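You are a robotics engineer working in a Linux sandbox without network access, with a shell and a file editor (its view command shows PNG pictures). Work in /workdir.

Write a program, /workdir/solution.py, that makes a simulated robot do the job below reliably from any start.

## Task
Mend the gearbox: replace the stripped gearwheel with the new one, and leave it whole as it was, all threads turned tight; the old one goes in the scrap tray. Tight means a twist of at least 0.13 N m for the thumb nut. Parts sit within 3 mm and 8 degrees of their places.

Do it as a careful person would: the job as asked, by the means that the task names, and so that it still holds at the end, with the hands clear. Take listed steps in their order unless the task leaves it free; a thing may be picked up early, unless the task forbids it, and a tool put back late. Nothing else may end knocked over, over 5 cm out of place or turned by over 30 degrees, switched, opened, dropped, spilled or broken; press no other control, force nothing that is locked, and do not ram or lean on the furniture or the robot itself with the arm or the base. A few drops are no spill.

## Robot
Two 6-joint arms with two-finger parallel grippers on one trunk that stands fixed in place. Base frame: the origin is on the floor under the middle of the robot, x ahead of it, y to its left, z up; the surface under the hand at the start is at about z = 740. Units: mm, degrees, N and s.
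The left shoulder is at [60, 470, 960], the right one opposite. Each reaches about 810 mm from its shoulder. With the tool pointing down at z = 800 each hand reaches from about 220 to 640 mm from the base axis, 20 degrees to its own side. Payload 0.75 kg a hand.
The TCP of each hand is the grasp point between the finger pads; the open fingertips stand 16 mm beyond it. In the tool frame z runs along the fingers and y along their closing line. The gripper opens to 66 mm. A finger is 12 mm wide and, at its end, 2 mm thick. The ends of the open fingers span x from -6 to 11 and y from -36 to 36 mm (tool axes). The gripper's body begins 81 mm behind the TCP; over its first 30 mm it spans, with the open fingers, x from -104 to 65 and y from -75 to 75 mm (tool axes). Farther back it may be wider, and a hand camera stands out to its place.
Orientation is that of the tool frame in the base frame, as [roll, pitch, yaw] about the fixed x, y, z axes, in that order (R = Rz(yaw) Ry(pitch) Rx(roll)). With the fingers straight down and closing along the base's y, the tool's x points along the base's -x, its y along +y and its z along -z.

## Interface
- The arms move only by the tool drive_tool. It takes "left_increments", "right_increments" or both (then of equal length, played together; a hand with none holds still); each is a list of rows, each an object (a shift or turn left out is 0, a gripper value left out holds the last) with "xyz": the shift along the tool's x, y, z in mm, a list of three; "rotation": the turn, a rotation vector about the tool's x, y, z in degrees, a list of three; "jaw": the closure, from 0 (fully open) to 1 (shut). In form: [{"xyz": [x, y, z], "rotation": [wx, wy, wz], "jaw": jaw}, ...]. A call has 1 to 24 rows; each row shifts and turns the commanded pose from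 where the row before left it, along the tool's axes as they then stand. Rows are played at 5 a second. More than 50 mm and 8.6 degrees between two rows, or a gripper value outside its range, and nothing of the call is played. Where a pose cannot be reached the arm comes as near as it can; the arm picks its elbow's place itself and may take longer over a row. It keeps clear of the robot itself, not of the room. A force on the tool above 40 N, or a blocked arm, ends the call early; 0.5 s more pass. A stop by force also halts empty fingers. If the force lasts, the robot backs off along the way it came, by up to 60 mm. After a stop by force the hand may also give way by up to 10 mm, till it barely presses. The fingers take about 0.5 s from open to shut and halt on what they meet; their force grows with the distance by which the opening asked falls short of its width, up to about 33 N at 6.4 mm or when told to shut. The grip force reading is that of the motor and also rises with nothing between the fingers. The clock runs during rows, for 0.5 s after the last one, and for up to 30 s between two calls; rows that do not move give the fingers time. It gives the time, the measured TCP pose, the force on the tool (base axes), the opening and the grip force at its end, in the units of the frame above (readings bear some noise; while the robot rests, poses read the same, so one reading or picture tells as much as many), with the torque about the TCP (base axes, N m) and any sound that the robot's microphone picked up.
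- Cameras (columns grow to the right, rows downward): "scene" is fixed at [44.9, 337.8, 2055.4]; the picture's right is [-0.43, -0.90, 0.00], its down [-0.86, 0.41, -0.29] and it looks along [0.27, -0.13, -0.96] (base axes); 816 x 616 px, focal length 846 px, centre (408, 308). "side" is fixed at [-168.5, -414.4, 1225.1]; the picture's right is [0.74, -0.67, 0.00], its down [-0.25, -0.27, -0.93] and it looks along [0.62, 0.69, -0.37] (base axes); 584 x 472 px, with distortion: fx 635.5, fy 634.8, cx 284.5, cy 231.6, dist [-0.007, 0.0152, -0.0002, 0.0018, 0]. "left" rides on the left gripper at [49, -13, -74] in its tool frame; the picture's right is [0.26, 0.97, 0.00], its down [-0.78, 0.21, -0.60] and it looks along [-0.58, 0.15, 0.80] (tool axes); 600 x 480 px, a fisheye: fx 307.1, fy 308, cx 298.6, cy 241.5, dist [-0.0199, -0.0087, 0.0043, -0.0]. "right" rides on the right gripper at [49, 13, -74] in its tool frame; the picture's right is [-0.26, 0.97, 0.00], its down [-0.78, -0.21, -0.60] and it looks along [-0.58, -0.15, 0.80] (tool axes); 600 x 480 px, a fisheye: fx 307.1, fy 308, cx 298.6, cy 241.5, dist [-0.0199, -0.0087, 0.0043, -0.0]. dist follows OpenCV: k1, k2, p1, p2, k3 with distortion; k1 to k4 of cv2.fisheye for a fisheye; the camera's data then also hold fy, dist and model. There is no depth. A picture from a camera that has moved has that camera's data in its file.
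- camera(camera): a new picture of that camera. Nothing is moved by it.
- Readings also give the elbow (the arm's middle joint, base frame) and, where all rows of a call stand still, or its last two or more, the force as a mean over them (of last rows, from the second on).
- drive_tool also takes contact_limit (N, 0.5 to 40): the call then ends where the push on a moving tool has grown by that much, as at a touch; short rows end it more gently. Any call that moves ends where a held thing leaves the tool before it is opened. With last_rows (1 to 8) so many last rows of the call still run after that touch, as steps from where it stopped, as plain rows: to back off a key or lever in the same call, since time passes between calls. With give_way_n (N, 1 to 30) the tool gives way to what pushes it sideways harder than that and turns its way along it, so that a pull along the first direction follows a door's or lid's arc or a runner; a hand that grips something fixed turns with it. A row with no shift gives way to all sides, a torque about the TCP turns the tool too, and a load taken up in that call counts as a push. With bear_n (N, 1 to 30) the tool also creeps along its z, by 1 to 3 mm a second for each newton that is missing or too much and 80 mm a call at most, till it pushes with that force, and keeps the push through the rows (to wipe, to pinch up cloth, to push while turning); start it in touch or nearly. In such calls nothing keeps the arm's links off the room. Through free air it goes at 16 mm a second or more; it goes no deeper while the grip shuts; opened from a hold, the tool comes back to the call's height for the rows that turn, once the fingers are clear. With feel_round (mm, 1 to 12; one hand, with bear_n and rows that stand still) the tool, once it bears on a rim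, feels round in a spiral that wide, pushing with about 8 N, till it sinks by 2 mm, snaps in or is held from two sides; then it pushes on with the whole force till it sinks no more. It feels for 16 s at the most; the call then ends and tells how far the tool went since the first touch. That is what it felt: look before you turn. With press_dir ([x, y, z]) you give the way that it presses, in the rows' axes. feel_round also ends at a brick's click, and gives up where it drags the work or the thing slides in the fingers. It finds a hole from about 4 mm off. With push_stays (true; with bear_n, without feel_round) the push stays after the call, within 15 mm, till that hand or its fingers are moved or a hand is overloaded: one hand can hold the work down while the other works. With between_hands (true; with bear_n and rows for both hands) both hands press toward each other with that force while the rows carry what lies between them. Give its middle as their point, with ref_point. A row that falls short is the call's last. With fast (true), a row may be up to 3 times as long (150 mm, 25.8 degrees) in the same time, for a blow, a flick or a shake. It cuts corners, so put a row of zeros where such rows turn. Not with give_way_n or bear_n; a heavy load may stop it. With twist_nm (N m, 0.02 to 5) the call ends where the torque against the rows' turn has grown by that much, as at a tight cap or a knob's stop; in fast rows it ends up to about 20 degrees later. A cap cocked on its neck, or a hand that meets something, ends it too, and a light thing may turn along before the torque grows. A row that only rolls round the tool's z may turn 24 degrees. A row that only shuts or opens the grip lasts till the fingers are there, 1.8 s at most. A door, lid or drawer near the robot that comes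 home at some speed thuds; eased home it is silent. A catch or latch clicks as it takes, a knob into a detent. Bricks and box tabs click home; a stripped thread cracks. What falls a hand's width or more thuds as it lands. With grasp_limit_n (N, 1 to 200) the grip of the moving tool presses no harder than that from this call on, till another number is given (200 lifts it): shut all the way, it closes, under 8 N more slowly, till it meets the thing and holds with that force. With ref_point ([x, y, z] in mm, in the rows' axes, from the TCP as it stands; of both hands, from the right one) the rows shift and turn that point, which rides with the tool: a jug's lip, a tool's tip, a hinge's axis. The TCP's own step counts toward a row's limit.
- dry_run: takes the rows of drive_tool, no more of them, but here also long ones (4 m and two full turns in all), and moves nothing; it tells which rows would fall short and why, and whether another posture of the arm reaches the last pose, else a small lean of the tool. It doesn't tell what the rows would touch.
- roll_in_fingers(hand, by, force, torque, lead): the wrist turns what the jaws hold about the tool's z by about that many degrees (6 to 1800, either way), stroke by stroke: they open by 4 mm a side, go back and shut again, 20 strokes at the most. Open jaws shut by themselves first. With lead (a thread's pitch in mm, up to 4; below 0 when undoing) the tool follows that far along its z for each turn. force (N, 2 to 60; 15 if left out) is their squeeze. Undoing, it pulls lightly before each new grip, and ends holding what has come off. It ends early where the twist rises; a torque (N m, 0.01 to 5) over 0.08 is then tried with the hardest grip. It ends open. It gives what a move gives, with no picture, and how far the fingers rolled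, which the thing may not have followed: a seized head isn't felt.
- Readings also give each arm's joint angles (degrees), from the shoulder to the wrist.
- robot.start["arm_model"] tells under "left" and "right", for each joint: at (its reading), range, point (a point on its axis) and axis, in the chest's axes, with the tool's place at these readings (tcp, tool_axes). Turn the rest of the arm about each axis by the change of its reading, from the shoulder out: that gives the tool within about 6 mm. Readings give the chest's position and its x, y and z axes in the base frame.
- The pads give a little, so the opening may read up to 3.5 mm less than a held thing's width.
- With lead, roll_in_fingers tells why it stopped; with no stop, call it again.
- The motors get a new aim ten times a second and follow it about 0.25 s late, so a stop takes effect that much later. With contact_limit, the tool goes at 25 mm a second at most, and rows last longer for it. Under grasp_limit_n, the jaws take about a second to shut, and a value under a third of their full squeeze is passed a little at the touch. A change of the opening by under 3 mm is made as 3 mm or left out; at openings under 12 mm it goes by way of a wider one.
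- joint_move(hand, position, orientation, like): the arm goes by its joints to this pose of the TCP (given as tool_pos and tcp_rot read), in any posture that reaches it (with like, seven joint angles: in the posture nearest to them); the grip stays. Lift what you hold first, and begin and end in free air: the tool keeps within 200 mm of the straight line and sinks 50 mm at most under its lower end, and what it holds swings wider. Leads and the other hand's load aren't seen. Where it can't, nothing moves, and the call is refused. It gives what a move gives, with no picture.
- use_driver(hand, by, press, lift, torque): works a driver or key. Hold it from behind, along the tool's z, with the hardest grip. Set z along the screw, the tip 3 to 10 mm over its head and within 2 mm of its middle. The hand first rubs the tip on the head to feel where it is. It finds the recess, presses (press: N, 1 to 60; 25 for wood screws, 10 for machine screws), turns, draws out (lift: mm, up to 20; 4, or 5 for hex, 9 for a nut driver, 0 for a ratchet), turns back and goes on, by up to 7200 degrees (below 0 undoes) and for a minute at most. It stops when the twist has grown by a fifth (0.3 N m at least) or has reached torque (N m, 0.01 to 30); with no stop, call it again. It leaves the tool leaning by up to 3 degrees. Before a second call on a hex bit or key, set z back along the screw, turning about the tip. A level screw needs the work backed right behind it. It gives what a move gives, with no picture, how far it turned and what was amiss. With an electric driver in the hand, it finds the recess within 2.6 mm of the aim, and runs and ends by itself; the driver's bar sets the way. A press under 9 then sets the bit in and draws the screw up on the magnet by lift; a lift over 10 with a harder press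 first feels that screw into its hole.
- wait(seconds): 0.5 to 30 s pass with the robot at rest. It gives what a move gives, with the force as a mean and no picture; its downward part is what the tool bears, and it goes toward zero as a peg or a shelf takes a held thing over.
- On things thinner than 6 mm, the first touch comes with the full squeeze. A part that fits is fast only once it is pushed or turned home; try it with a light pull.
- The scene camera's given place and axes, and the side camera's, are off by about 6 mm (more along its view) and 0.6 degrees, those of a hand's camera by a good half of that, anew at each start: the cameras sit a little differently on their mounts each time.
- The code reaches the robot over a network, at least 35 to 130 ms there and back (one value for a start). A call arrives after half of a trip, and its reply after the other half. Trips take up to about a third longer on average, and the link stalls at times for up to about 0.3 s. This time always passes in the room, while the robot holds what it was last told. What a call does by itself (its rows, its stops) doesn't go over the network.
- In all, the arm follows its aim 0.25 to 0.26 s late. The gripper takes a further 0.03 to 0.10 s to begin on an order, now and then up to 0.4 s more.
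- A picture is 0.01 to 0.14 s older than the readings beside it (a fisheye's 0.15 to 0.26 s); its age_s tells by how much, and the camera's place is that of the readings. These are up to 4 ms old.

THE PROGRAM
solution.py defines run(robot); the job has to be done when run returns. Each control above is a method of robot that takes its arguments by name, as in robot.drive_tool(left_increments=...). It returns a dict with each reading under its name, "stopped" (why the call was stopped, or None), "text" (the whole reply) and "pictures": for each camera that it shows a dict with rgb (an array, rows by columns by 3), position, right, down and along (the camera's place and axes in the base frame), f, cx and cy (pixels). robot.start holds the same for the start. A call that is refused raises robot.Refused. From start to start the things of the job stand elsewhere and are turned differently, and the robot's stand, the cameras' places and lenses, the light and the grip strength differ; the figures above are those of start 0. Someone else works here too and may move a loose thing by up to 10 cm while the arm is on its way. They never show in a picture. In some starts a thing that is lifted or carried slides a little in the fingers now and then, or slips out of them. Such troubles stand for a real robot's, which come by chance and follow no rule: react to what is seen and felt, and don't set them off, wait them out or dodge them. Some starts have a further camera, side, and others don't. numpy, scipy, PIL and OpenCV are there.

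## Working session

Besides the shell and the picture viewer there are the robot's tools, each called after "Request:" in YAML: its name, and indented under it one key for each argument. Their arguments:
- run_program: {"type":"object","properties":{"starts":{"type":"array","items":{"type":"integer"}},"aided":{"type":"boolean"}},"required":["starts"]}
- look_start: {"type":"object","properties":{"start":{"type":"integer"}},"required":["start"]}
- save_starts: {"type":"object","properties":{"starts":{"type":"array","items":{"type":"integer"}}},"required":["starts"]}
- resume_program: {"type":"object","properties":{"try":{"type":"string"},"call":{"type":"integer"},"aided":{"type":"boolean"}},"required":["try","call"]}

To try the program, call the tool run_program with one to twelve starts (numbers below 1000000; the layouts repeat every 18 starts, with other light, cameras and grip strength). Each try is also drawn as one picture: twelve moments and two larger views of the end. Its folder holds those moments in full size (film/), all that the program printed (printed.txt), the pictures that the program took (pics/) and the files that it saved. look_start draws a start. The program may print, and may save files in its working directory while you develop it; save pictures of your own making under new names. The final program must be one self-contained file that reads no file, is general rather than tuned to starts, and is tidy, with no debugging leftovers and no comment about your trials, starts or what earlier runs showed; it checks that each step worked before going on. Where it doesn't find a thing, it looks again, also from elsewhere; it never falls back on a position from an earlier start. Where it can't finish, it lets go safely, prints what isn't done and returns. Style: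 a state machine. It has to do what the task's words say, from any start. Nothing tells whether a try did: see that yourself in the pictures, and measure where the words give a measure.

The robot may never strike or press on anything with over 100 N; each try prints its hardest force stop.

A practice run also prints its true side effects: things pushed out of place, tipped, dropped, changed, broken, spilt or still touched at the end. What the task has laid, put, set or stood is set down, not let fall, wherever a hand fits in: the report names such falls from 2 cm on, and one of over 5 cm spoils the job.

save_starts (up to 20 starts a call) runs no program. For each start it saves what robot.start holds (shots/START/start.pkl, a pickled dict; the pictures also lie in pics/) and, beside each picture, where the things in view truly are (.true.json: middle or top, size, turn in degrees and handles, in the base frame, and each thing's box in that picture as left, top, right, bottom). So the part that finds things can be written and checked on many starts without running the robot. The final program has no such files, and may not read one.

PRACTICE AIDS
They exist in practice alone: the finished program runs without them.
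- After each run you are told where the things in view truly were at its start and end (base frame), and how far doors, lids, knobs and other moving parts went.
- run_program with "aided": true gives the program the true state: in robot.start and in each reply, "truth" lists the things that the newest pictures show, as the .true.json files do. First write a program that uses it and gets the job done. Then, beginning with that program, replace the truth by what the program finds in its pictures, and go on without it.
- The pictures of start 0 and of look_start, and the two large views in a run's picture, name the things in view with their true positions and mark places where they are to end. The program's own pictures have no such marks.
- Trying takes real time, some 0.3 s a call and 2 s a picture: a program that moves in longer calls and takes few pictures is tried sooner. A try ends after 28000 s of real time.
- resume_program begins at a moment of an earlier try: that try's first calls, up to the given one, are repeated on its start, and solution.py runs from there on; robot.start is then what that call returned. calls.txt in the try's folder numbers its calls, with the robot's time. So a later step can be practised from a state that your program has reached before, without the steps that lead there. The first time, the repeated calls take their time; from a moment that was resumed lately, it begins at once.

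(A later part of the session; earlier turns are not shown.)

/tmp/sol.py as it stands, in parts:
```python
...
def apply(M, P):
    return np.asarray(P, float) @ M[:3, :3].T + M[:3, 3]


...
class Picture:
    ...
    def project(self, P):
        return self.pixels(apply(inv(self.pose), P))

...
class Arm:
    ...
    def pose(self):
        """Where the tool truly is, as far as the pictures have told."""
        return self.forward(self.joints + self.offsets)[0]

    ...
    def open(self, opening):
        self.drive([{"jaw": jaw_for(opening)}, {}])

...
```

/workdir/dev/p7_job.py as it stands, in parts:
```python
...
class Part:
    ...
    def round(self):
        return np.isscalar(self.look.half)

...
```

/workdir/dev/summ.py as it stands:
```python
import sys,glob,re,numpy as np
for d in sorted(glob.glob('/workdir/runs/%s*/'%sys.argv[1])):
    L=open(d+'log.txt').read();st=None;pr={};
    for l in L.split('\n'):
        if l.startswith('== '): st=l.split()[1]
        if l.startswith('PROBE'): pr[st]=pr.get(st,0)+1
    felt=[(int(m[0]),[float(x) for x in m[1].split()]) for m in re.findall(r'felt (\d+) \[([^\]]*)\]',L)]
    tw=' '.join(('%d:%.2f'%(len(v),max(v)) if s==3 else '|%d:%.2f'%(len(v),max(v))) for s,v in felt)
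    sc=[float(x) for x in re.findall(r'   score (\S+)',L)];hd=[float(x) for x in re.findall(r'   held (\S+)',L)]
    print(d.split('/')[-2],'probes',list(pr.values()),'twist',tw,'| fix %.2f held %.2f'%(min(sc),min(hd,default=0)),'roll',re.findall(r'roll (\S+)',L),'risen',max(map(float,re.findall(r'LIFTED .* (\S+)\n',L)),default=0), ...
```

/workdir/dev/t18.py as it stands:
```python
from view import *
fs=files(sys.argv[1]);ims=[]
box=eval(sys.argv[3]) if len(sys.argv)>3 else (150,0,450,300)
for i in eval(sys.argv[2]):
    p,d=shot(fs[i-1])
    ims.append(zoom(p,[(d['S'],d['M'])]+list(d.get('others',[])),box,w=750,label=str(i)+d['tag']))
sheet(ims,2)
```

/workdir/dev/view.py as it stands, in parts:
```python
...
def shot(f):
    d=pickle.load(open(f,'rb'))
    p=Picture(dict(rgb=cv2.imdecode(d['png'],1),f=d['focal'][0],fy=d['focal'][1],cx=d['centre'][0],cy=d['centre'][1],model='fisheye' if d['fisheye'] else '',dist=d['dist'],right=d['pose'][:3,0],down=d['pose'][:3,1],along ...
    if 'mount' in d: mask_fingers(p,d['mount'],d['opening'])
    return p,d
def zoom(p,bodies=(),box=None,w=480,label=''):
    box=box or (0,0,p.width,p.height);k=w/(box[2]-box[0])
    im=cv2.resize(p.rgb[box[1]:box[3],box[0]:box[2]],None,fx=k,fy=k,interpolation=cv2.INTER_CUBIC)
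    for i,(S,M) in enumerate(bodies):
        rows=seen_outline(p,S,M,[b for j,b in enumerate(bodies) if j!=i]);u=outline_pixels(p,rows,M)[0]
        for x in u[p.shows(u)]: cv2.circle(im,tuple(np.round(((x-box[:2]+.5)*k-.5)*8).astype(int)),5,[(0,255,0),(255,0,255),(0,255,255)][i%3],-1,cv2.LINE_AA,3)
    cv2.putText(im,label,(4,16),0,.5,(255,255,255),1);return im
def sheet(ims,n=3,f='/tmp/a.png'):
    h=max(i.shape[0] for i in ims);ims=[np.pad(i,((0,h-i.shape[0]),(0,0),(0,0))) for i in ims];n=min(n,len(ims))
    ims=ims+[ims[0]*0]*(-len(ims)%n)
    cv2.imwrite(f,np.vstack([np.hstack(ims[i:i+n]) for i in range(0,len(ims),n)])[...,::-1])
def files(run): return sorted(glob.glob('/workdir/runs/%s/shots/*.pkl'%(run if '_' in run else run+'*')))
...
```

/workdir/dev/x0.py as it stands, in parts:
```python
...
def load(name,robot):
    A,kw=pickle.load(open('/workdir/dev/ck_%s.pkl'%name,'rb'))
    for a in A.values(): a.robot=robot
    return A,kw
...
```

Request:
run_program:
  starts: [31,32,33,34,35,36,37,38,39,40,41,42]
  aided: true

```text
start 31: the program ran to its end; ended at 1012 s after 604 calls; force stops 0; side effects: none; picture: runs/032_start31/film.png
truly, at the start (base frame, mm): gearbox bed middle [386.0, -8.0, 799.0], turned -121.0 degrees; idler gear middle [395.0, 7.0, 809.0], turned -121.0 degrees; gearwheel middle [422.0, 205.0, 757.0], turned 141.0 degrees; bearing bar middle [386.0, -8.0, 831.0], turned -121.0 degrees; thumb nut middle [418.0, 46.0, 843.0], turned -121.0 degrees; thumb nut middle [354.0, -61.0, 843.0], turned -121.0 degrees; stripped gearwheel middle [377.0, -22.0, 817.0], turned -121.0 degrees; scrap top [395.0, -168.0, 753.0], turned 6.0 degrees; scrap tray middle [395.0, -168.0, 760.0], turned 6.0 degrees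; gearbox work board middle [421.0, -19.0, 744.0], turned -91.0 degrees; gearbox leaflet middle [684.0, 8.0, 873.0], turned -83.0 degrees; blue club t-shirt middle [464.0, -465.0, 775.0], its own corners (two of the hem, then the upper outer ends) [[488.0, -525.0, 741.0], [441.0, -474.0, 741.0], [475.0, -359.0, 741.0], [503.0, -440.0, 741.0]], the middle of its top edge [486.0, -449.0, 817.0], 17% lying open
truly, at the end (base frame, mm): gearbox bed middle [384.0, -1.0, 799.0], turned -121.0 degrees; idler gear middle [393.0, 13.0, 809.0], turned -121.0 degrees; gearwheel middle [375.0, -16.0, 817.0], turned 74.0 degrees; bearing bar middle [384.0, -1.0, 831.0], turned -121.0 degrees; thumb nut middle [416.0, 52.0, 843.0], turned 103.0 degrees; thumb nut middle [352.0, -54.0, 843.0], turned 139.0 degrees; stripped gearwheel middle [392.0, -169.0, 761.0], turned -149.0 degrees; scrap top [395.0, -168.0, 753.0], turned 6.0 degrees; blue club t-shirt middle [464.0, -465.0, 775.0], its own corners (two of the hem, then the upper outer ends) [[488.0, -525.0, 741.0], [441.0, -474.0, 741.0], [475.0, -359.0, 741.0], [503.0, -440.0, 741.0]], the middle of its top edge [486.0, -449.0, 817.0], 17% lying open; scrap tray middle [395.0, -168.0, 760.0], turned 6.0 degrees; tape measure middle [650.0, 554.0, 773.0], turned -115.0 degrees
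The gearbox is mended, and the stripped gearwheel lies in the scrap tray.

start 32: the program ran to its end; ended at 833 s after 498 calls; force stops 0; side effects: none; picture: runs/032_start32/film.png
truly, at the start (base frame, mm): gearbox bed middle [368.0, 118.0, 799.0], turned -82.0 degrees; idler gear middle [366.0, 135.0, 809.0], turned -82.0 degrees; gearwheel middle [478.0, 288.0, 757.0], turned 34.0 degrees; bearing bar middle [368.0, 118.0, 831.0], turned -82.0 degrees; thumb nut middle [360.0, 180.0, 843.0], turned -82.0 degrees; thumb nut middle [376.0, 57.0, 843.0], turned -82.0 degrees; stripped gearwheel middle [370.0, 102.0, 817.0], turned -82.0 degrees; scrap top [500.0, -20.0, 753.0], turned -113.0 degrees; gearbox work board middle [416.0, 57.0, 744.0], turned -88.0 degrees; scrap tray middle [500.0, -20.0, 760.0], turned -113.0 degrees
truly, at the end (base frame, mm): gearbox bed middle [360.0, 120.0, 799.0], turned -85.0 degrees; idler gear middle [359.0, 137.0, 809.0], turned -85.0 degrees; gearwheel middle [362.0, 103.0, 817.0], turned 125.0 degrees; bearing bar middle [360.0, 120.0, 831.0], turned -85.0 degrees; thumb nut middle [354.0, 182.0, 843.0], turned 3.0 degrees; thumb nut middle [366.0, 59.0, 843.0], turned -168.0 degrees; stripped gearwheel middle [493.0, -31.0, 761.0], turned -142.0 degrees; scrap top [501.0, -27.0, 753.0], turned -112.0 degrees; blue club t-shirt middle [564.0, -465.0, 775.0], its own corners (two of the hem, then the upper outer ends) [[588.0, -525.0, 741.0], [541.0, -474.0, 741.0], [575.0, -359.0, 741.0], [603.0, -440.0, 741.0]], the middle of its top edge [586.0, -449.0, 817.0], 17% lying open
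The gearbox is mended, and the stripped gearwheel lies in the scrap tray.

start 33: the program ran to its end; ended at 1157 s after 735 calls; force stops 0; side effects: none; picture: runs/032_start33/film.png
truly, at the start (base frame, mm): gearbox bed middle [348.0, 41.0, 799.0], turned -87.0 degrees; idler gear middle [347.0, 58.0, 809.0], turned -87.0 degrees; gearwheel middle [456.0, 52.0, 757.0], turned -11.0 degrees; bearing bar middle [348.0, 41.0, 831.0], turned -87.0 degrees; thumb nut middle [345.0, 102.0, 843.0], turned -87.0 degrees; thumb nut middle [351.0, -21.0, 843.0], turned -87.0 degrees; stripped gearwheel middle [349.0, 24.0, 817.0], turned -87.0 degrees; scrap top [373.0, -165.0, 753.0], turned -99.0 degrees; gearbox work board middle [360.0, 7.0, 744.0], turned -99.0 degrees; scrap tray middle [373.0, -165.0, 760.0], turned -99.0 degrees; gearbox leaflet middle [666.0, 25.0, 873.0], turned -99.0 degrees
truly, at the end (base frame, mm): gearbox bed middle [346.0, 44.0, 799.0], turned -87.0 degrees; idler gear middle [345.0, 61.0, 809.0], turned -87.0 degrees; gearwheel middle [347.0, 27.0, 817.0], turned -171.0 degrees; bearing bar middle [346.0, 44.0, 831.0], turned -87.0 degrees; thumb nut middle [343.0, 106.0, 843.0], turned -179.0 degrees; thumb nut middle [349.0, -18.0, 843.0], turned -152.0 degrees; stripped gearwheel middle [372.0, -165.0, 761.0], turned -106.0 degrees; scrap top [371.0, -164.0, 753.0], turned -99.0 degrees; blue club t-shirt middle [464.0, -465.0, 775.0], its own corners (two of the hem, then the upper outer ends) [[489.0, -525.0, 741.0], [441.0, -474.0, 741.0], [475.0, -359.0, 741.0], [503.0, -440.0, 741.0]], the middle of its top edge [486.0, -449.0, 817.0], 17% lying open; scrap tray middle [371.0, -164.0,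 760.0], turned -99.0 degrees; tape measure middle [650.0, 554.0, 773.0], turned -115.0 degrees
The gearbox is mended, and the stripped gearwheel lies in the scrap tray.

start 34: the program ran to its end; ended at 886 s after 514 calls; force stops 0; side effects: none; picture: runs/032_start34/film.png
truly, at the start (base frame, mm): gearbox bed middle [355.0, 87.0, 799.0], turned -70.0 degrees; idler gear middle [349.0, 103.0, 809.0], turned -70.0 degrees; gearwheel middle [410.0, 245.0, 757.0], turned 40.0 degrees; bearing bar middle [355.0, 87.0, 831.0], turned -70.0 degrees; thumb nut middle [334.0, 146.0, 843.0], turned -70.0 degrees; thumb nut middle [376.0, 29.0, 843.0], turned -70.0 degrees; stripped gearwheel middle [361.0, 71.0, 817.0], turned -70.0 degrees; scrap top [349.0, -108.0, 753.0], turned -14.0 degrees; scrap tray middle [349.0, -108.0, 760.0], turned -14.0 degrees; gearbox work board middle [325.0, 53.0, 744.0], turned -87.0 degrees; gearbox leaflet middle [662.0, 47.0, 873.0], turned -85.0 degrees; blue club t-shirt middle [464.0, -415.0, 775.0], its own corners (two of the hem, then the upper outer ends) [[488.0, -475.0, 741.0], [441.0, -424.0, 741.0], [475.0, -309.0, 741.0], [503.0, -390.0, 741.0]], the middle of its top edge [486.0, -399.0, 817.0], 17% lying open
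truly, at the end (base frame, mm): gearbox bed middle [347.0, 102.0, 799.0], turned -77.0 degrees; idler gear middle [343.0, 119.0, 809.0], turned -77.0 degrees; gearwheel middle [351.0, 86.0, 817.0], turned 151.0 degrees; bearing bar middle [347.0, 103.0, 831.0], turned -77.0 degrees; thumb nut middle [332.0, 163.0, 843.0], turned -112.0 degrees; thumb nut middle [361.0, 42.0, 843.0], turned -146.0 degrees; stripped gearwheel middle [342.0, -98.0, 761.0], turned -81.0 degrees; scrap top [347.0, -108.0, 753.0], turned -14.0 degrees; blue club t-shirt middle [464.0, -415.0, 775.0], its own corners (two of the hem, then the upper outer ends) [[488.0, -475.0, 741.0], [441.0, -424.0, 741.0], [475.0, -309.0, 741.0], [503.0, -390.0, 741.0]], the middle of its top edge [486.0, -399.0, 817.0], 17% lying open; scrap tray middle [347.0, -108.0, 760.0], turned -14.0 degrees; tape measure middle [650.0, 604.0, 773.0], turned -115.0 degrees
The gearbox is mended, and the stripped gearwheel lies in the scrap tray.

start 35: the program ran to its end; ended at 1166 s after 766 calls; force stops 0; side effects: none; picture: runs/032_start35/film.png
truly, at the start (base frame, mm): gearbox bed middle [326.0, 200.0, 799.0], turned -86.0 degrees; idler gear middle [325.0, 217.0, 809.0], turned -86.0 degrees; gearwheel middle [436.0, 254.0, 757.0], turned -82.0 degrees; bearing bar middle [326.0, 200.0, 831.0], turned -86.0 degrees; thumb nut middle [322.0, 262.0, 843.0], turned -86.0 degrees; thumb nut middle [330.0, 138.0, 843.0], turned -86.0 degrees; stripped gearwheel middle [327.0, 183.0, 817.0], turned -86.0 degrees; scrap top [457.0, -46.0, 753.0], turned -12.0 degrees; scrap tray middle [457.0, -46.0, 760.0], turned -12.0 degrees; gearbox work board middle [395.0, 67.0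, 744.0], turned -88.0 degrees; gearbox leaflet middle [684.0, 144.0, 873.0], turned -101.0 degrees
truly, at the end (base frame, mm): gearbox bed middle [316.0, 204.0, 799.0], turned -92.0 degrees; idler gear middle [317.0, 221.0, 809.0], turned -92.0 degrees; gearwheel middle [315.0, 187.0, 817.0], turned -76.0 degrees; bearing bar middle [316.0, 205.0, 831.0], turned -93.0 degrees; thumb nut middle [319.0, 266.0, 843.0], turned 142.0 degrees; thumb nut middle [314.0, 142.0, 843.0], turned -157.0 degrees; stripped gearwheel middle [455.0, -39.0, 761.0], turned -32.0 degrees; scrap top [457.0, -46.0, 753.0], turned -12.0 degrees; blue club t-shirt middle [464.0, -465.0, 775.0], its own corners (two of the hem, then the upper outer ends) [[488.0, -525.0, 741.0], [441.0, -474.0, 741.0], [475.0, -359.0, 741.0], [503.0, -440.0, 741.0]], the middle of its top edge [486.0, -449.0, 817.0], 17% lying open; tape measure middle [650.0, 554.0, 773.0], turned -115.0 degrees
While checking the mended gearbox: the right thumb nut is not down on the bar.
While checking the mended gearbox: the right thumb nut is not down on the bar.
While checking the mended gearbox: the right thumb nut is not down on the bar.
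While checking the mended gearbox: the right thumb nut is not down on the bar.
While checking the mended gearbox: the right thumb nut is not down on the bar.
While checking the mended gearbox: the right thumb nut is not down on the bar.
While checking the mended gearbox: the right thumb nut is not down on the bar.
While checking the mended gearbox: the right thumb nut is not down on the bar.
Not done: screwing the thumb nuts tight; checking the mended gearbox; putting the gearbox back.

start 36: the program ran to its end; ended at 904 s after 577 calls; force stops 0; side effects: none; picture: runs/032_start36/film.png
truly, at the start (base frame, mm): gearbox bed middle [357.0, 122.0, 799.0], turned -65.0 degrees; idler gear middle [350.0, 137.0, 809.0], turned -65.0 degrees; gearwheel middle [414.0, 327.0, 757.0], turned 135.0 degrees; bearing bar middle [357.0, 122.0, 831.0], turned -65.0 degrees; thumb nut middle [330.0, 178.0, 843.0], turned -65.0 degrees; thumb nut middle [383.0, 66.0, 843.0], turned -65.0 degrees; stripped gearwheel middle [364.0, 106.0, 817.0], turned -65.0 degrees; scrap top [445.0, -42.0, 753.0], turned 149.0 degrees; scrap tray middle [445.0, -42.0, 760.0], turned 149.0 degrees; gearbox work board middle [388.0, 107.0, 744.0], turned -81.0 degrees; gearbox leaflet middle [704.0, 207.0, 873.0], turned -97.0 degrees
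truly, at the end (base frame, mm): gearbox bed middle [345.0, 124.0, 799.0], turned -73.0 degrees; idler gear middle [340.0, 140.0, 809.0], turned -73.0 degrees; gearwheel middle [350.0, 108.0, 817.0], turned 159.0 degrees; bearing bar middle [345.0, 124.0, 831.0], turned -73.0 degrees; thumb nut middle [327.0, 184.0, 843.0], turned 146.0 degrees; thumb nut middle [363.0, 65.0, 843.0], turned 10.0 degrees; stripped gearwheel middle [436.0, -27.0, 761.0], turned -84.0 degrees; scrap top [445.0, -42.0, 753.0], turned 149.0 degrees; blue club t-shirt middle [514.0, -415.0, 775.0], its own corners (two of the hem, then the upper outer ends) [[539.0, -474.0, 741.0], [491.0, -424.0, 741.0], [525.0, -309.0, 741.0], [553.0, -390.0, 741.0]], the middle of its top edge [536.0, -399.0, 817.0], 17% lying open; gearbox work board middle [388.0, 107.0, 744.0], turned -81.0 degrees
The gearbox is mended, and the stripped gearwheel lies in the scrap tray.

start 37: the program ran to its end; ended at 955 s after 570 calls; force stops 0; side effects: none; picture: runs/032_start37/film.png
truly, at the start (base frame, mm): gearbox bed middle [343.0, 23.0, 799.0], turned -62.0 degrees; idler gear middle [335.0, 38.0, 809.0], turned -62.0 degrees; gearwheel middle [495.0, 170.0, 753.0], turned -170.0 degrees; bearing bar middle [343.0, 23.0, 831.0], turned -62.0 degrees; thumb nut middle [314.0, 78.0, 843.0], turned -62.0 degrees; thumb nut middle [372.0, -32.0, 843.0], turned -62.0 degrees; stripped gearwheel middle [351.0, 8.0, 817.0], turned -62.0 degrees; scrap top [419.0, -137.0, 753.0], turned -113.0 degrees; scrap tray middle [419.0, -137.0, 760.0], turned -113.0 degrees; gearbox work board middle [389.0, 4.0, 744.0], turned -78.0 degrees; gearbox leaflet middle [719.0, -9.0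, 873.0], turned -91.0 degrees; blue club t-shirt middle [514.0, -465.0, 775.0], its own corners (two of the hem, then the upper outer ends) [[538.0, -525.0, 741.0], [491.0, -474.0, 741.0], [525.0, -359.0, 741.0], [553.0, -440.0, 741.0]], the middle of its top edge [536.0, -449.0, 817.0], 17% lying open
truly, at the end (base frame, mm): gearbox bed middle [345.0, 27.0, 799.0], turned -62.0 degrees; idler gear middle [337.0, 42.0, 809.0], turned -62.0 degrees; gearwheel middle [353.0, 12.0, 817.0], turned -57.0 degrees; bearing bar middle [345.0, 27.0, 831.0], turned -62.0 degrees; thumb nut middle [316.0, 81.0, 843.0], turned -136.0 degrees; thumb nut middle [374.0, -28.0, 843.0], turned -118.0 degrees; stripped gearwheel middle [418.0, -136.0, 761.0], turned -127.0 degrees; scrap top [417.0, -135.0, 753.0], turned -114.0 degrees; blue club t-shirt middle [514.0, -465.0, 775.0], its own corners (two of the hem, then the upper outer ends) [[538.0, -525.0, 741.0], [491.0, -474.0, 741.0], [525.0, -359.0, 741.0], [553.0, -440.0, 741.0]], the middle of its top edge [536.0, -449.0, 817.0], 17% lying open; scrap tray middle [417.0, -135.0, 760.0], turned -114.0 degrees
While screwing the thumb nuts tight: the left thumb nut is not where it was.
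The gearbox is mended, and the stripped gearwheel lies in the scrap tray.

start 38: the program ran to its end; ended at 969 s after 576 calls; force stops 0; side effects: none; picture: runs/032_start38/film.png
truly, at the start (base frame, mm): gearbox bed middle [351.0, 24.0, 799.0], turned -75.0 degrees; idler gear middle [346.0, 41.0, 809.0], turned -75.0 degrees; gearwheel middle [490.0, 141.0, 757.0], turned -158.0 degrees; bearing bar middle [351.0, 24.0, 831.0], turned -75.0 degrees; thumb nut middle [334.0, 84.0, 843.0], turned -75.0 degrees; thumb nut middle [367.0, -35.0, 843.0], turned -75.0 degrees; stripped gearwheel middle [355.0, 8.0, 817.0], turned -75.0 degrees; scrap top [417.0, -156.0, 753.0], turned -91.0 degrees; scrap tray middle [417.0, -156.0, 760.0], turned -91.0 degrees; gearbox work board middle [381.0, 13.0, 744.0], turned -91.0 degrees; gearbox leaflet middle [665.0, 92.0, 873.0], turned -95.0 degrees; blue club t-shirt middle [464.0, -465.0, 775.0], its own corners (two of the hem, then the upper outer ends) [[488.0, -525.0, 741.0], [441.0, -474.0, 741.0], [475.0, -359.0, 741.0], [503.0, -440.0, 741.0]], the middle of its top edge [486.0, -449.0, 817.0], 17% lying open
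truly, at the end (base frame, mm): gearbox bed middle [350.0, 28.0, 799.0], turned -75.0 degrees; idler gear middle [345.0, 44.0, 809.0], turned -75.0 degrees; gearwheel middle [354.0, 11.0, 817.0], turned -133.0 degrees; bearing bar middle [350.0, 28.0, 831.0], turned -75.0 degrees; thumb nut middle [334.0, 87.0, 843.0], turned 176.0 degrees; thumb nut middle [366.0, -32.0, 843.0], turned -41.0 degrees; stripped gearwheel middle [423.0, -159.0, 761.0], turned -111.0 degrees; scrap top [424.0, -160.0, 753.0], turned -91.0 degrees; blue club t-shirt middle [464.0, -465.0, 775.0], its own corners (two of the hem, then the upper outer ends) [[488.0, -525.0, 741.0], [441.0, -474.0, 741.0], [475.0, -359.0, 741.0], [503.0, -440.0, 741.0]], the middle of its top edge [486.0, -449.0, 817.0], 17% lying open; scrap tray middle [424.0, -160.0, 760.0], turned -91.0 degrees; tape measure middle [650.0, 554.0, 773.0], turned -115.0 degrees
While fitting the bearing bar: the bearing bar is not where it was.
The gearbox is mended, and the stripped gearwheel lies in the scrap tray.

start 39: the program ran to its end; ended at 1045 s after 655 calls; force stops 0; side effects: none; picture: runs/032_start39/film.png
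truly, at the start (base frame, mm): gearbox bed middle [337.0, 58.0, 799.0], turned -82.0 degrees; idler gear middle [335.0, 75.0, 809.0], turned -82.0 degrees; gearwheel middle [460.0, 145.0, 757.0], turned 149.0 degrees; bearing bar middle [337.0, 58.0, 831.0], turned -82.0 degrees; thumb nut middle [329.0, 120.0, 843.0], turned -82.0 degrees; thumb nut middle [346.0, -3.0, 843.0], turned -82.0 degrees; stripped gearwheel middle [340.0, 42.0, 817.0], turned -82.0 degrees; scrap top [417.0, -159.0, 753.0], turned 156.0 degrees; scrap tray middle [417.0, -159.0, 760.0], turned 156.0 degrees; gearbox work board middle [391.0, -10.0, 744.0], turned -82.0 degrees; gearbox leaflet middle [702.0, 39.0, 873.0], turned -95.0 degrees
truly, at the end (base frame, mm): gearbox bed middle [336.0, 60.0, 799.0], turned -82.0 degrees; idler gear middle [334.0, 77.0, 809.0], turned -82.0 degrees; gearwheel middle [339.0, 43.0, 817.0], turned 162.0 degrees; bearing bar middle [336.0, 60.0, 831.0], turned -82.0 degrees; thumb nut middle [327.0, 121.0, 843.0], turned -146.0 degrees; thumb nut middle [345.0, -2.0, 843.0], turned -137.0 degrees; stripped gearwheel middle [416.0, -160.0, 761.0], turned -121.0 degrees; scrap top [415.0, -156.0, 753.0], turned 156.0 degrees; blue club t-shirt middle [464.0, -465.0, 775.0], its own corners (two of the hem, then the upper outer ends) [[488.0, -525.0, 741.0], [441.0, -474.0, 741.0], [475.0, -359.0, 741.0], [503.0, -440.0, 741.0]], the middle of its top edge [486.0, -449.0, 817.0], 17% lying open; scrap tray middle [415.0, -156.0, 760.0], turned 156.0 degrees; tape measure middle [650.0, 554.0, 773.0], turned -115.0 degrees
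While fitting the bearing bar: the bearing bar is not where it was.
The gearbox is mended, and the stripped gearwheel lies in the scrap tray.

start 40: the program ran to its end; ended at 948 s after 555 calls; force stops 0; side effects: none; picture: runs/032_start40/film.png
truly, at the start (base frame, mm): gearbox bed middle [390.0, 69.0, 799.0], turned -71.0 degrees; idler gear middle [385.0, 85.0, 809.0], turned -71.0 degrees; gearwheel middle [512.0, 254.0, 757.0], turned -129.0 degrees; bearing bar middle [390.0, 69.0, 831.0], turned -71.0 degrees; thumb nut middle [371.0, 128.0, 843.0], turned -71.0 degrees; thumb nut middle [410.0, 11.0, 843.0], turned -71.0 degrees; stripped gearwheel middle [396.0, 53.0, 817.0], turned -71.0 degrees; scrap top [479.0, -106.0, 753.0], turned -83.0 degrees; scrap tray middle [479.0, -106.0, 760.0], turned -83.0 degrees; gearbox work board middle [419.0, 56.0, 744.0], turned -83.0 degrees
truly, at the end (base frame, mm): gearbox bed middle [387.0, 72.0, 799.0], turned -71.0 degrees; idler gear middle [381.0, 88.0, 809.0], turned -72.0 degrees; gearwheel middle [392.0, 56.0, 817.0], turned -109.0 degrees; bearing bar middle [386.0, 72.0, 831.0], turned -72.0 degrees; thumb nut middle [367.0, 131.0, 843.0], turned -174.0 degrees; thumb nut middle [407.0, 13.0, 843.0], turned 158.0 degrees; stripped gearwheel middle [479.0, -103.0, 761.0], turned -122.0 degrees; scrap top [480.0, -106.0, 753.0], turned -83.0 degrees; blue club t-shirt middle [564.0, -465.0, 775.0], its own corners (two of the hem, then the upper outer ends) [[589.0, -524.0, 741.0], [541.0, -474.0, 741.0], [575.0, -359.0, 741.0], [603.0, -440.0, 741.0]], the middle of its top edge [586.0, -449.0, 817.0], 17% lying open
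The gearbox is mended, and the stripped gearwheel lies in the scrap tray.

start 41: the program ran to its end; ended at 1193 s after 706 calls; force stops 0; side effects: none; picture: runs/032_start41/film.png
truly, at the start (base frame, mm): gearbox bed middle [422.0, 58.0, 799.0], turned -128.0 degrees; idler gear middle [433.0, 71.0, 809.0], turned -128.0 degrees; gearwheel middle [489.0, 256.0, 757.0], turned -156.0 degrees; bearing bar middle [422.0, 58.0, 831.0], turned -128.0 degrees; thumb nut middle [460.0, 107.0, 843.0], turned -128.0 degrees; thumb nut middle [385.0, 9.0, 843.0], turned -128.0 degrees; stripped gearwheel middle [412.0, 44.0, 817.0], turned -128.0 degrees; scrap top [472.0, -118.0, 753.0], turned -108.0 degrees; gearbox leaflet middle [653.0, 168.0, 873.0], turned -90.0 degrees; gearbox work board middle [402.0, 26.0, 744.0], turned -90.0 degrees; scrap tray middle [472.0, -118.0, 760.0], turned -108.0 degrees
truly, at the end (base frame, mm): gearbox bed middle [418.0, 61.0, 799.0], turned -128.0 degrees; idler gear middle [428.0, 74.0, 809.0], turned -128.0 degrees; gearwheel middle [407.0, 47.0, 817.0], turned -92.0 degrees; bearing bar middle [417.0, 61.0, 831.0], turned -128.0 degrees; thumb nut middle [455.0, 110.0, 843.0], turned 27.0 degrees; thumb nut middle [380.0, 12.0, 843.0], turned -152.0 degrees; stripped gearwheel middle [471.0, -119.0, 761.0], turned 175.0 degrees; scrap top [473.0, -115.0, 753.0], turned -108.0 degrees; blue club t-shirt middle [464.0, -465.0, 775.0], its own corners (two of the hem, then the upper outer ends) [[489.0, -525.0, 741.0], [441.0, -474.0, 741.0], [475.0, -359.0, 741.0], [503.0, -440.0, 741.0]], the middle of its top edge [486.0, -449.0, 817.0], 17% lying open; tape measure middle [650.0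, 554.0, 773.0], turned -115.0 degrees
While fitting the new gearwheel: the new gearwheel does not find its place.
The gearbox is mended, and the stripped gearwheel lies in the scrap tray.

start 42: the program ran to its end; ended at 1047 s after 615 calls; force stops 0; side effects: none; picture: runs/032_start42/film.png
truly, at the start (base frame, mm): gearbox bed middle [466.0, 35.0, 799.0], turned -96.0 degrees; idler gear middle [467.0, 52.0, 809.0], turned -96.0 degrees; gearwheel middle [356.0, 112.0, 757.0], turned -20.0 degrees; bearing bar middle [466.0, 35.0, 831.0], turned -96.0 degrees; thumb nut middle [472.0, 97.0, 843.0], turned -96.0 degrees; thumb nut middle [459.0, -26.0, 843.0], turned -96.0 degrees; stripped gearwheel middle [464.0, 18.0, 817.0], turned -96.0 degrees; scrap top [442.0, -119.0, 753.0], turned -114.0 degrees; scrap tray middle [442.0, -119.0, 760.0], turned -114.0 degrees; gearbox work board middle [426.0, 32.0, 744.0], turned -98.0 degrees
truly, at the end (base frame, mm): gearbox bed middle [461.0, 38.0, 799.0], turned -96.0 degrees; idler gear middle [463.0, 55.0, 809.0], turned -97.0 degrees; gearwheel middle [460.0, 21.0, 817.0], turned -54.0 degrees; bearing bar middle [462.0, 38.0, 831.0], turned -96.0 degrees; thumb nut middle [468.0, 99.0, 843.0], turned 130.0 degrees; thumb nut middle [455.0, -24.0, 843.0], turned 143.0 degrees; stripped gearwheel middle [440.0, -120.0, 761.0], turned -146.0 degrees; scrap top [443.0, -119.0, 753.0], turned -114.0 degrees; blue club t-shirt middle [564.0, -465.0, 775.0], its own corners (two of the hem, then the upper outer ends) [[588.0, -525.0, 741.0], [541.0, -474.0, 741.0], [575.0, -359.0, 741.0], [603.0, -440.0, 741.0]], the middle of its top edge [586.0, -449.0, 817.0], 17%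 lying open; scrap tray middle [443.0, -119.0, 760.0], turned -114.0 degrees
While fitting the new gearwheel: the new gearwheel is not where it was.
The gearbox is mended, and the stripped gearwheel lies in the scrap tray.
```

```bash
cd /workdir; python dev/summ.py 032 | cut -c1-250; grep -A4 "== INSPECT" runs/032_start35/log.txt | head -12 | cut -c1-150; grep "PROBE" -B3 runs/032_start41/log.txt | cut -c1-150 | grep -v holes | head -40; python dev/view.py 032_start35 | tr ' ' '\n' | grep findbox | tr '\n' ' '
```

```text
032_start31 probes [1, 1, 3] twist |27:0.03 |18:0.11 12:0.25 |27:0.05 |18:0.12 2:0.22 | fix 0.62 held 0.51 roll ['1.50', '-2.33'] risen 0.96 insp ['-0.11', '-0.15']
032_start32 probes [1, 1, 2] twist |17:0.10 13:0.24 |17:0.12 9:0.21 | fix 0.67 held 0.54 roll ['-2.05', '-0.78'] risen 0.04 insp ['-0.31', '-0.48']
032_start33 probes [1, 1, 3] twist |27:0.03 |18:0.09 16:0.19 16:0.19 8:0.22 |27:0.02 |27:0.01 |24:0.10 16:0.20 3:0.25 | fix 0.72 held 0.58 roll ['-1.16', '0.23'] risen -0.0 insp ['-0.37', '-0.12']
032_start34 probes [1, 1, 2] twist |19:0.14 10:0.23 |18:0.13 12:0.24 | fix 0.67 held 0.54 roll ['-2.02'] risen 0.41 insp ['0.63', '-0.09']
032_start35 probes [1, 1, 2] twist |27:0.02 |18:0.08 4:0.22 |27:0.05 |22:0.10 6:0.22 |1:0.20 3:0.22 |1:0.13 4:0.23 |1:0.11 1:0.24 |1:0.13 5:0.25 |1:0.22 1:0.29 |1:0.25 1:0.25 |1:0.25 1:0.29 | fix 0.70 held 0.59 roll ['-1.87'] risen 0.52 insp ['0.27',
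032_start36 probes [1, 1, 2] twist |27:0.05 |27:0.03 |20:0.19 3:0.24 |22:0.07 16:0.20 3:0.30 | fix 0.69 held 0.59 roll ['-0.01'] risen 0.37 insp ['0.03', '0.60']
032_start37 probes [2, 1, 2] twist |17:0.10 13:0.32 |18:0.16 2:0.21 | fix 0.74 held 0.58 roll ['-7.53', '-0.37'] risen 1.05 insp ['0.41', '0.25']
032_start38 probes [3, 1, 4] twist |21:0.10 6:0.23 |17:0.08 6:0.24 | fix 0.71 held 0.58 roll ['1.62', '2.76'] risen 0.83 insp ['0.67', '0.36']
032_start39 probes [4, 1, 3] twist |27:0.03 |18:0.14 16:0.20 5:0.24 |27:0.04 |18:0.14 7:0.21 | fix 0.72 held 0.61 roll ['-2.38', '-0.29'] risen -0.01 insp ['-0.55', '-0.02']
032_start40 probes [2, 1, 3] twist |23:0.17 14:0.23 |17:0.16 4:0.27 | fix 0.71 held 0.58 roll ['-4.73', '-2.16'] risen 0.59 insp ['-0.08', '0.30']
032_start41 probes [11, 1, 2] twist |27:0.05 |19:0.07 9:0.22 |17:0.09 9:0.21 | fix 0.70 held 0.59 roll ['2.30', '3.85'] risen 1.48 insp ['0.46', '-0.48']
032_start42 probes [1, 1, 2] twist |19:0.14 11:0.22 |27:0.05 |18:0.11 16:0.23 | fix 0.70 held 0.53 roll ['-1.04', '-0.45'] risen 1.26 insp ['0.15', '-0.35']
== INSPECT call 562 clock 902.20
   find box 0.83
      fix [-0.99 -0.42  0.28] box [ 0.37 -0.79  0.24] tool [ -0.49  -2.28 186.64]
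   height left thumb nut 0.15 0.81
   height right thumb nut -1.32 0.00
--
== INSPECT call 591 clock 939.50
   find box 0.84
      fix [ 0.44  0.23 -0.1 ] box [-0.13  0.79 -0.6 ] tool [  0.68   0.88 192.61]
   height left thumb nut 0.19 0.82
   height right thumb nut -1.40 0.00
--
   held 0.65 chg [ 0.14 -0.15 -0.2   0.18  0.11 -0.01] at [ 3.28 -0.67 15.65] 48.30
PROBE 0 (np.float64(4.5482426627146), array([ 0.59, -0.09,  1.05, -0.02, -0.3 , -0.16])) 2.27
--
   held 0.64 chg [ 0.17 -0.08 -0.24  0.07  0.07 -0.  ] at [ 3.24 -0.64 15.72] 48.30
PROBE 1 (np.float64(2.7209360620083203), array([ 0.17, -0.06, -0.77, -0.31, -0.16, -0.03])) 2.50
--
   held 0.64 chg [ 0.2  -0.13 -0.25  0.25  0.12 -0.01] at [ 3.4  -0.69 15.5 ] 48.30
PROBE 2 (np.float64(4.38269158039266), array([ 0.26,  0.05,  0.88, -0.07, -0.26, -0.05])) 2.96
--
   held 0.66 chg [-0.06 -0.01  0.09  0.11 -0.01 -0.  ] at [ 3.35 -0.68 15.57] 48.30
PROBE 3 (np.float64(2.822739170410131), array([-0.16, -0.23, -0.68,  0.06,  0.22, -0.08])) 2.55
--
   held 0.66 chg [ 0.05 -0.03 -0.06  0.08  0.13 -0.  ] at [ 3.44 -0.65 15.43] 48.30
PROBE 4 (np.float64(3.2433373192711343), array([-0.03,  0.08, -0.24, -0.33,  0.5 , -0.26])) 3.02
--
   held 0.64 chg [ 0.03 -0.04 -0.03  0.07 -0.   -0.  ] at [ 3.37 -0.68 15.53] 48.30
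PROBE 5 (np.float64(4.068583795299432), array([ 0.46,  0.13,  0.56,  0.09,  0.04, -0.11])) 3.12
--
   held 0.65 chg [ 0.02  0.02 -0.07 -0.2  -0.04  0.01] at [ 3.38 -0.62 15.5 ] 48.30
PROBE 6 (np.float64(3.04032009830928), array([ 0.07,  0.27, -0.46,  0.01, -0.43, -0.11])) 2.90
--
   held 0.64 chg [-0.14 -0.    0.2   0.2  -0.03 -0.01] at [ 3.24 -0.61 15.74] 48.30
PROBE 7 (np.float64(3.95587932005742), array([-0.17,  0.13,  0.47, -0.34,  0.19,  0.08])) 2.75
--
   held 0.65 chg [ 0.1  -0.04 -0.07  0.13  0.16 -0.  ] at [ 3.37 -0.64 15.58] 48.30
PROBE 8 (np.float64(3.116800137815389), array([ 0.24,  0.09, -0.38, -0.16,  0.01,  0.15])) 2.89
--
   held 0.63 chg [ 0.05  0.03 -0.08 -0.19  0.03  0.01] at [ 3.16 -0.54 15.83] 48.30
PROBE 9 (np.float64(3.56668520288585), array([-0.01, -0.26,  0.07, -0.19,  0.02, -0.24])) 2.36
--
   held 0.67 chg [-0.02 -0.05 -0.04  0.26 -0.19 -0.01] at [ 1.22 -0.23 18.32] 48.30
PROBE 0 (np.float64(4.8425426279013095), array([-0.01, -0.09,  1.33,  0.3 , -0.33, -0.13])) -4.24
--
   held 0.85 chg [ 0.31 -0.02 -0.37 -0.59  0.17 -0.09] at [ 1.52 -0.11 17.49] 21.10
PROBE 0 (np.float64(2.761479592411689), array([-0.06, -0.02, -0.76, -0.4 , -0.52,  0.  ])) -4.17
--
   held 0.83 chg [ 0.12 -0.08 -0.15  0.26  0.17  0.  ] at [-2.13  0.01 22.18] 25.40
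PROBE 0 (np.float64(4.700882609533181), array([ 0.26,  0.06,  1.19, -0.07, -0.2 ,  0.16])) -4.09
--
   held 0.90 chg [ 0.21 -0.05 -0.28  0.2   0.29  0.  ] at [ 0.86  0.01 20.96] 25.40
002_findbox 005_findbox 007_findbox 019_findbox 031_findbox 037_findbox 086_findbox 108_findbox 119_findbox 120_findbox 124_findbox 125_findbox 129_findbox 130_findbox 134_findbox 135_findbox 139_findbox 140_findbox 144_findbox 145_findbox 149_findbox 150_findbox 154_findbox 
```

```bash
cd /workdir/dev; python view.py 032_start41 | tr ' ' '\n' | sed -n 62,110p | tr '\n' ' '; python view.py 032_start35 "[119]"; cp /tmp/a.png /tmp/b.png; grep -A14 "== FIT_GEAR" ../runs/032_start41/log.txt | cut -c1-170 | head -40; grep -h TRUE ../runs/032_start41/log.txt | cut -c1-200
```

```text
062_held 063_fix 064_held 065_held 066_fix 067_held 068_held 069_fix 070_held 071_held 072_fix 073_held 074_held 075_fix 076_held 077_held 078_fix 079_held 080_held 081_fix 082_held 083_held 084_fix 085_held 086_held 087_fix 088_held 089_held 090_fix 091_held 092_held 093_held 094_findbox 095_fix 096_held 097_fix 098_held 099_held 100_held 101_fix 102_spot 103_spot 104_spot 105_closer 106_closer 107_held 108_fix 109_held 110_fix == FIT_GEAR call 250 clock 485.50
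   spot new gearwheel 0.83 [-1.3   0.34  1.53  0.23  0.07 -0.  ]
   spot left thumb nut 0.92 [100.13   4.76  -1.62   0.11   0.09 -81.72]
   spot right thumb nut 0.92 [ 0.42  3.54 -1.68  0.1  -0.08 78.74]
   grasp cost 8.02
   closer 0.80 [-1.3  -1.1  -1.33 -0.13  0.03  0.  ]
   closer 0.71 [ 0.12 -0.37 -0.05  0.07 -0.05 -0.  ]
   grasp new gearwheel -176.27 0 [-0.49 -0.26  1.24 -0.12 -0.19  0.03]
   held 0.59 chg [-1.08 -0.56  0.19  0.8  -0.02  0.  ] at [ 0.84 -0.08 18.74] 48.30
   score 0.83
      fix [ 0.09 -0.06  0.03] box [ 0.69 -0.3   0.1 ] tool [ 18.68  -0.14 147.87]
   held 0.61 chg [ 1.95 -0.35 -2.48 -0.81  1.64  0.03] at [ 2.79 -0.42 16.26] 48.30
   score 0.85
      fix [-0.24  0.19  0.13] box [-1.11  0.41 -0.11] tool [ 19.82  -0.89 103.66]
   held 0.62 chg [ 0.34 -0.1  -0.41  0.13  0.31 -0.  ] at [ 3.14 -0.52 15.85] 48.30
--
== FIT_GEAR call 361 clock 647.10
   held 0.62 chg [ 0.1  -0.03 -0.15 -0.06  0.11  0.  ] at [ 3.26 -0.57 15.69] 48.30
   find box 0.84
      fix [ 0.06 -0.17  0.1 ] box [-0.15 -0.01  0.21] tool [  0.83   2.48 189.6 ]
   score 0.84
      fix [ 0.12  0.15 -0.22] box [ 1.03  0.17 -0.13] tool [ 19.44  -0.61 144.92]
   held 0.62 chg [-1.85  0.25  2.44  0.81 -0.72 -0.03] at [ 1.41 -0.31 18.13] 48.30
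   score 0.84
      fix [-0.19  0.18  0.06] box [-0.83  0.46 -0.15] tool [ 17.8   -1.24 104.96]
   held 0.63 chg [-0.16  0.14  0.23 -0.08 -0.75 -0.01] at [ 1.25 -0.18 18.36] 48.30
      holes [17.15  0.89 88.34]
      holes [17.15  0.89 88.34]
   held 0.67 chg [-0.02 -0.05 -0.04  0.26 -0.19 -0.01] at [ 1.22 -0.23 18.32] 48.30
      holes [16.72 -0.62 79.26]
PROBE 0 (np.float64(4.8425426279013095), array([-0.01, -0.09,  1.33,  0.3 , -0.33, -0.13])) -4.24
  TRUE [('gearbox bed', [409.0, 70.0, 799.0], -125.0, 0), ('gearwheel', [398.0, 54.0, 841.0], -90.0, 2), ('bearing bar', [395.0, 429.0, 745.0], -5.0, 0), ('thumb nut', [317.0, 314.0, 747.0], 160.0, 0)
```

View /tmp/b.png

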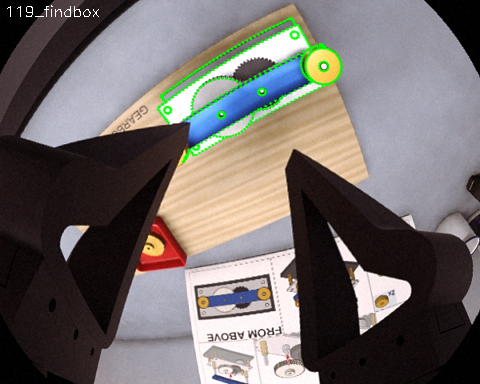

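```bash
cd /workdir/dev; python t18.py 032_start41 "[64,99]" "(170,20,450,290)" 2>&1 | tail -1; cat > t24.py <<'EOF'
from view import *
fs=files(sys.argv[1]);ims=[]
box=eval(sys.argv[3])
for i in eval(sys.argv[2]):
    p,d=shot(fs[i-1])
    ims.append(zoom(p,[(d['S'],d['M'])],box,w=750,label=str(i)+d['tag']))
sheet(ims,2)
EOF
python t24.py 032_start41 "[64,99]" "(170,20,450,290)"
```

```text
(no output)
```

View /tmp/a.png

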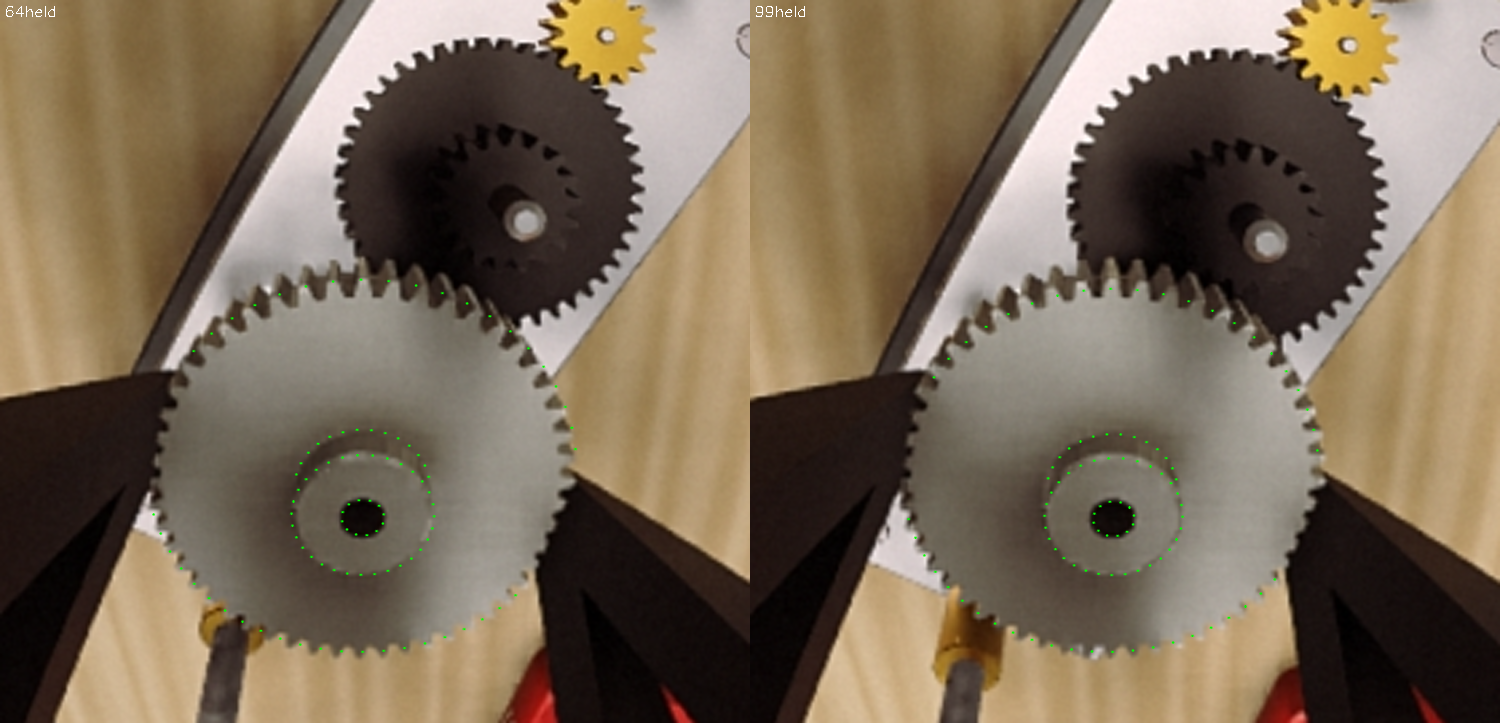

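```bash
cd /workdir/dev; cat > t25.py <<'EOF'
from view import *
# polar unwrap of the mounted gear (pose from the gearbox fit), bar off
ims=[]
for run in sorted(glob.glob('/workdir/runs/03[12]_*')):
    fs=files(run.split('/')[-1])
    for f in fs:
        if not f.endswith('fix.pkl'): continue
        d=pickle.load(open(f,'rb'));S=d['S']
        hasgear=any(s.round and s.half==24.9 for s in S);hasbar=any((not s.round) and s.half[0]==72.6 for s in S)
        if hasgear and not hasbar and not d['others'] and d['side']=='left':
            p,d=shot(f);eye=apply(inv(d['M']),p.pose[:3,3])
            if eye[2]>200: continue
            a=np.radians(np.arange(0,360,.25));r=np.arange(21,28.01,.1)[:,None]
            P=np.stack([17+r*np.cos(a),r*np.sin(a),70.2+0*r*a],-1)
            u=p.project(apply(d['M'],P)).astype(np.float32)
            im=cv2.remap(p.rgb,u[...,0],u[...,1],cv2.INTER_CUBIC).copy()
            for rr in (23,24,25,26): im[int(round((rr-21)*10)),::12]=(0,255,0)
            ims.append(im)
print(len(ims))
sheet(ims[:10],1)
EOF
python t25.py; grep -h "PROBE" ../runs/03[12]*/log.txt | awk '{print $NF}' | sort -n | tr '\n' ' '
```

```text
24
-6.81 -5.57 -5.53 -5.50 -5.45 -5.36 -5.35 -5.28 -5.27 -5.17 -5.16 -5.07 -4.98 -4.96 -4.95 -4.90 -4.88 -4.84 -4.82 -4.76 -4.72 -4.60 -4.59 -4.54 -4.52 -4.52 -4.52 -4.50 -4.48 -4.44 -4.40 -4.39 -4.38 -4.32 -4.29 -4.27 -4.24 -4.24 -4.21 -4.19 -4.19 -4.17 -4.17 -4.12 -4.09 -4.04 -4.02 -3.95 -3.91 -3.89 -3.89 -3.80 -3.78 -3.77 -3.76 -3.69 -3.67 -3.60 -3.60 -3.52 -3.52 -3.51 -3.50 -3.39 -3.38 -3.36 -3.34 -3.32 -3.29 -3.28 -3.27 -3.21 -3.20 -3.20 -3.15 -3.12 -3.05 -3.02 -2.99 -2.98 -2.94 -2.86 -2.82 -2.71 -2.67 -2.34 -2.34 -2.16 -2.04 -1.99 -1.92 -1.81 -1.73 -1.70 -1.58 -1.28 -1.19 -1.05 -0.97 -0.78 -0.74 -0.69 -0.08 -0.05 0.17 0.21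 0.24 0.30 0.56 0.76 0.80 1.34 2.25 2.27 2.36 2.50 2.55 2.75 2.89 2.90 2.96 3.02 3.12 
```

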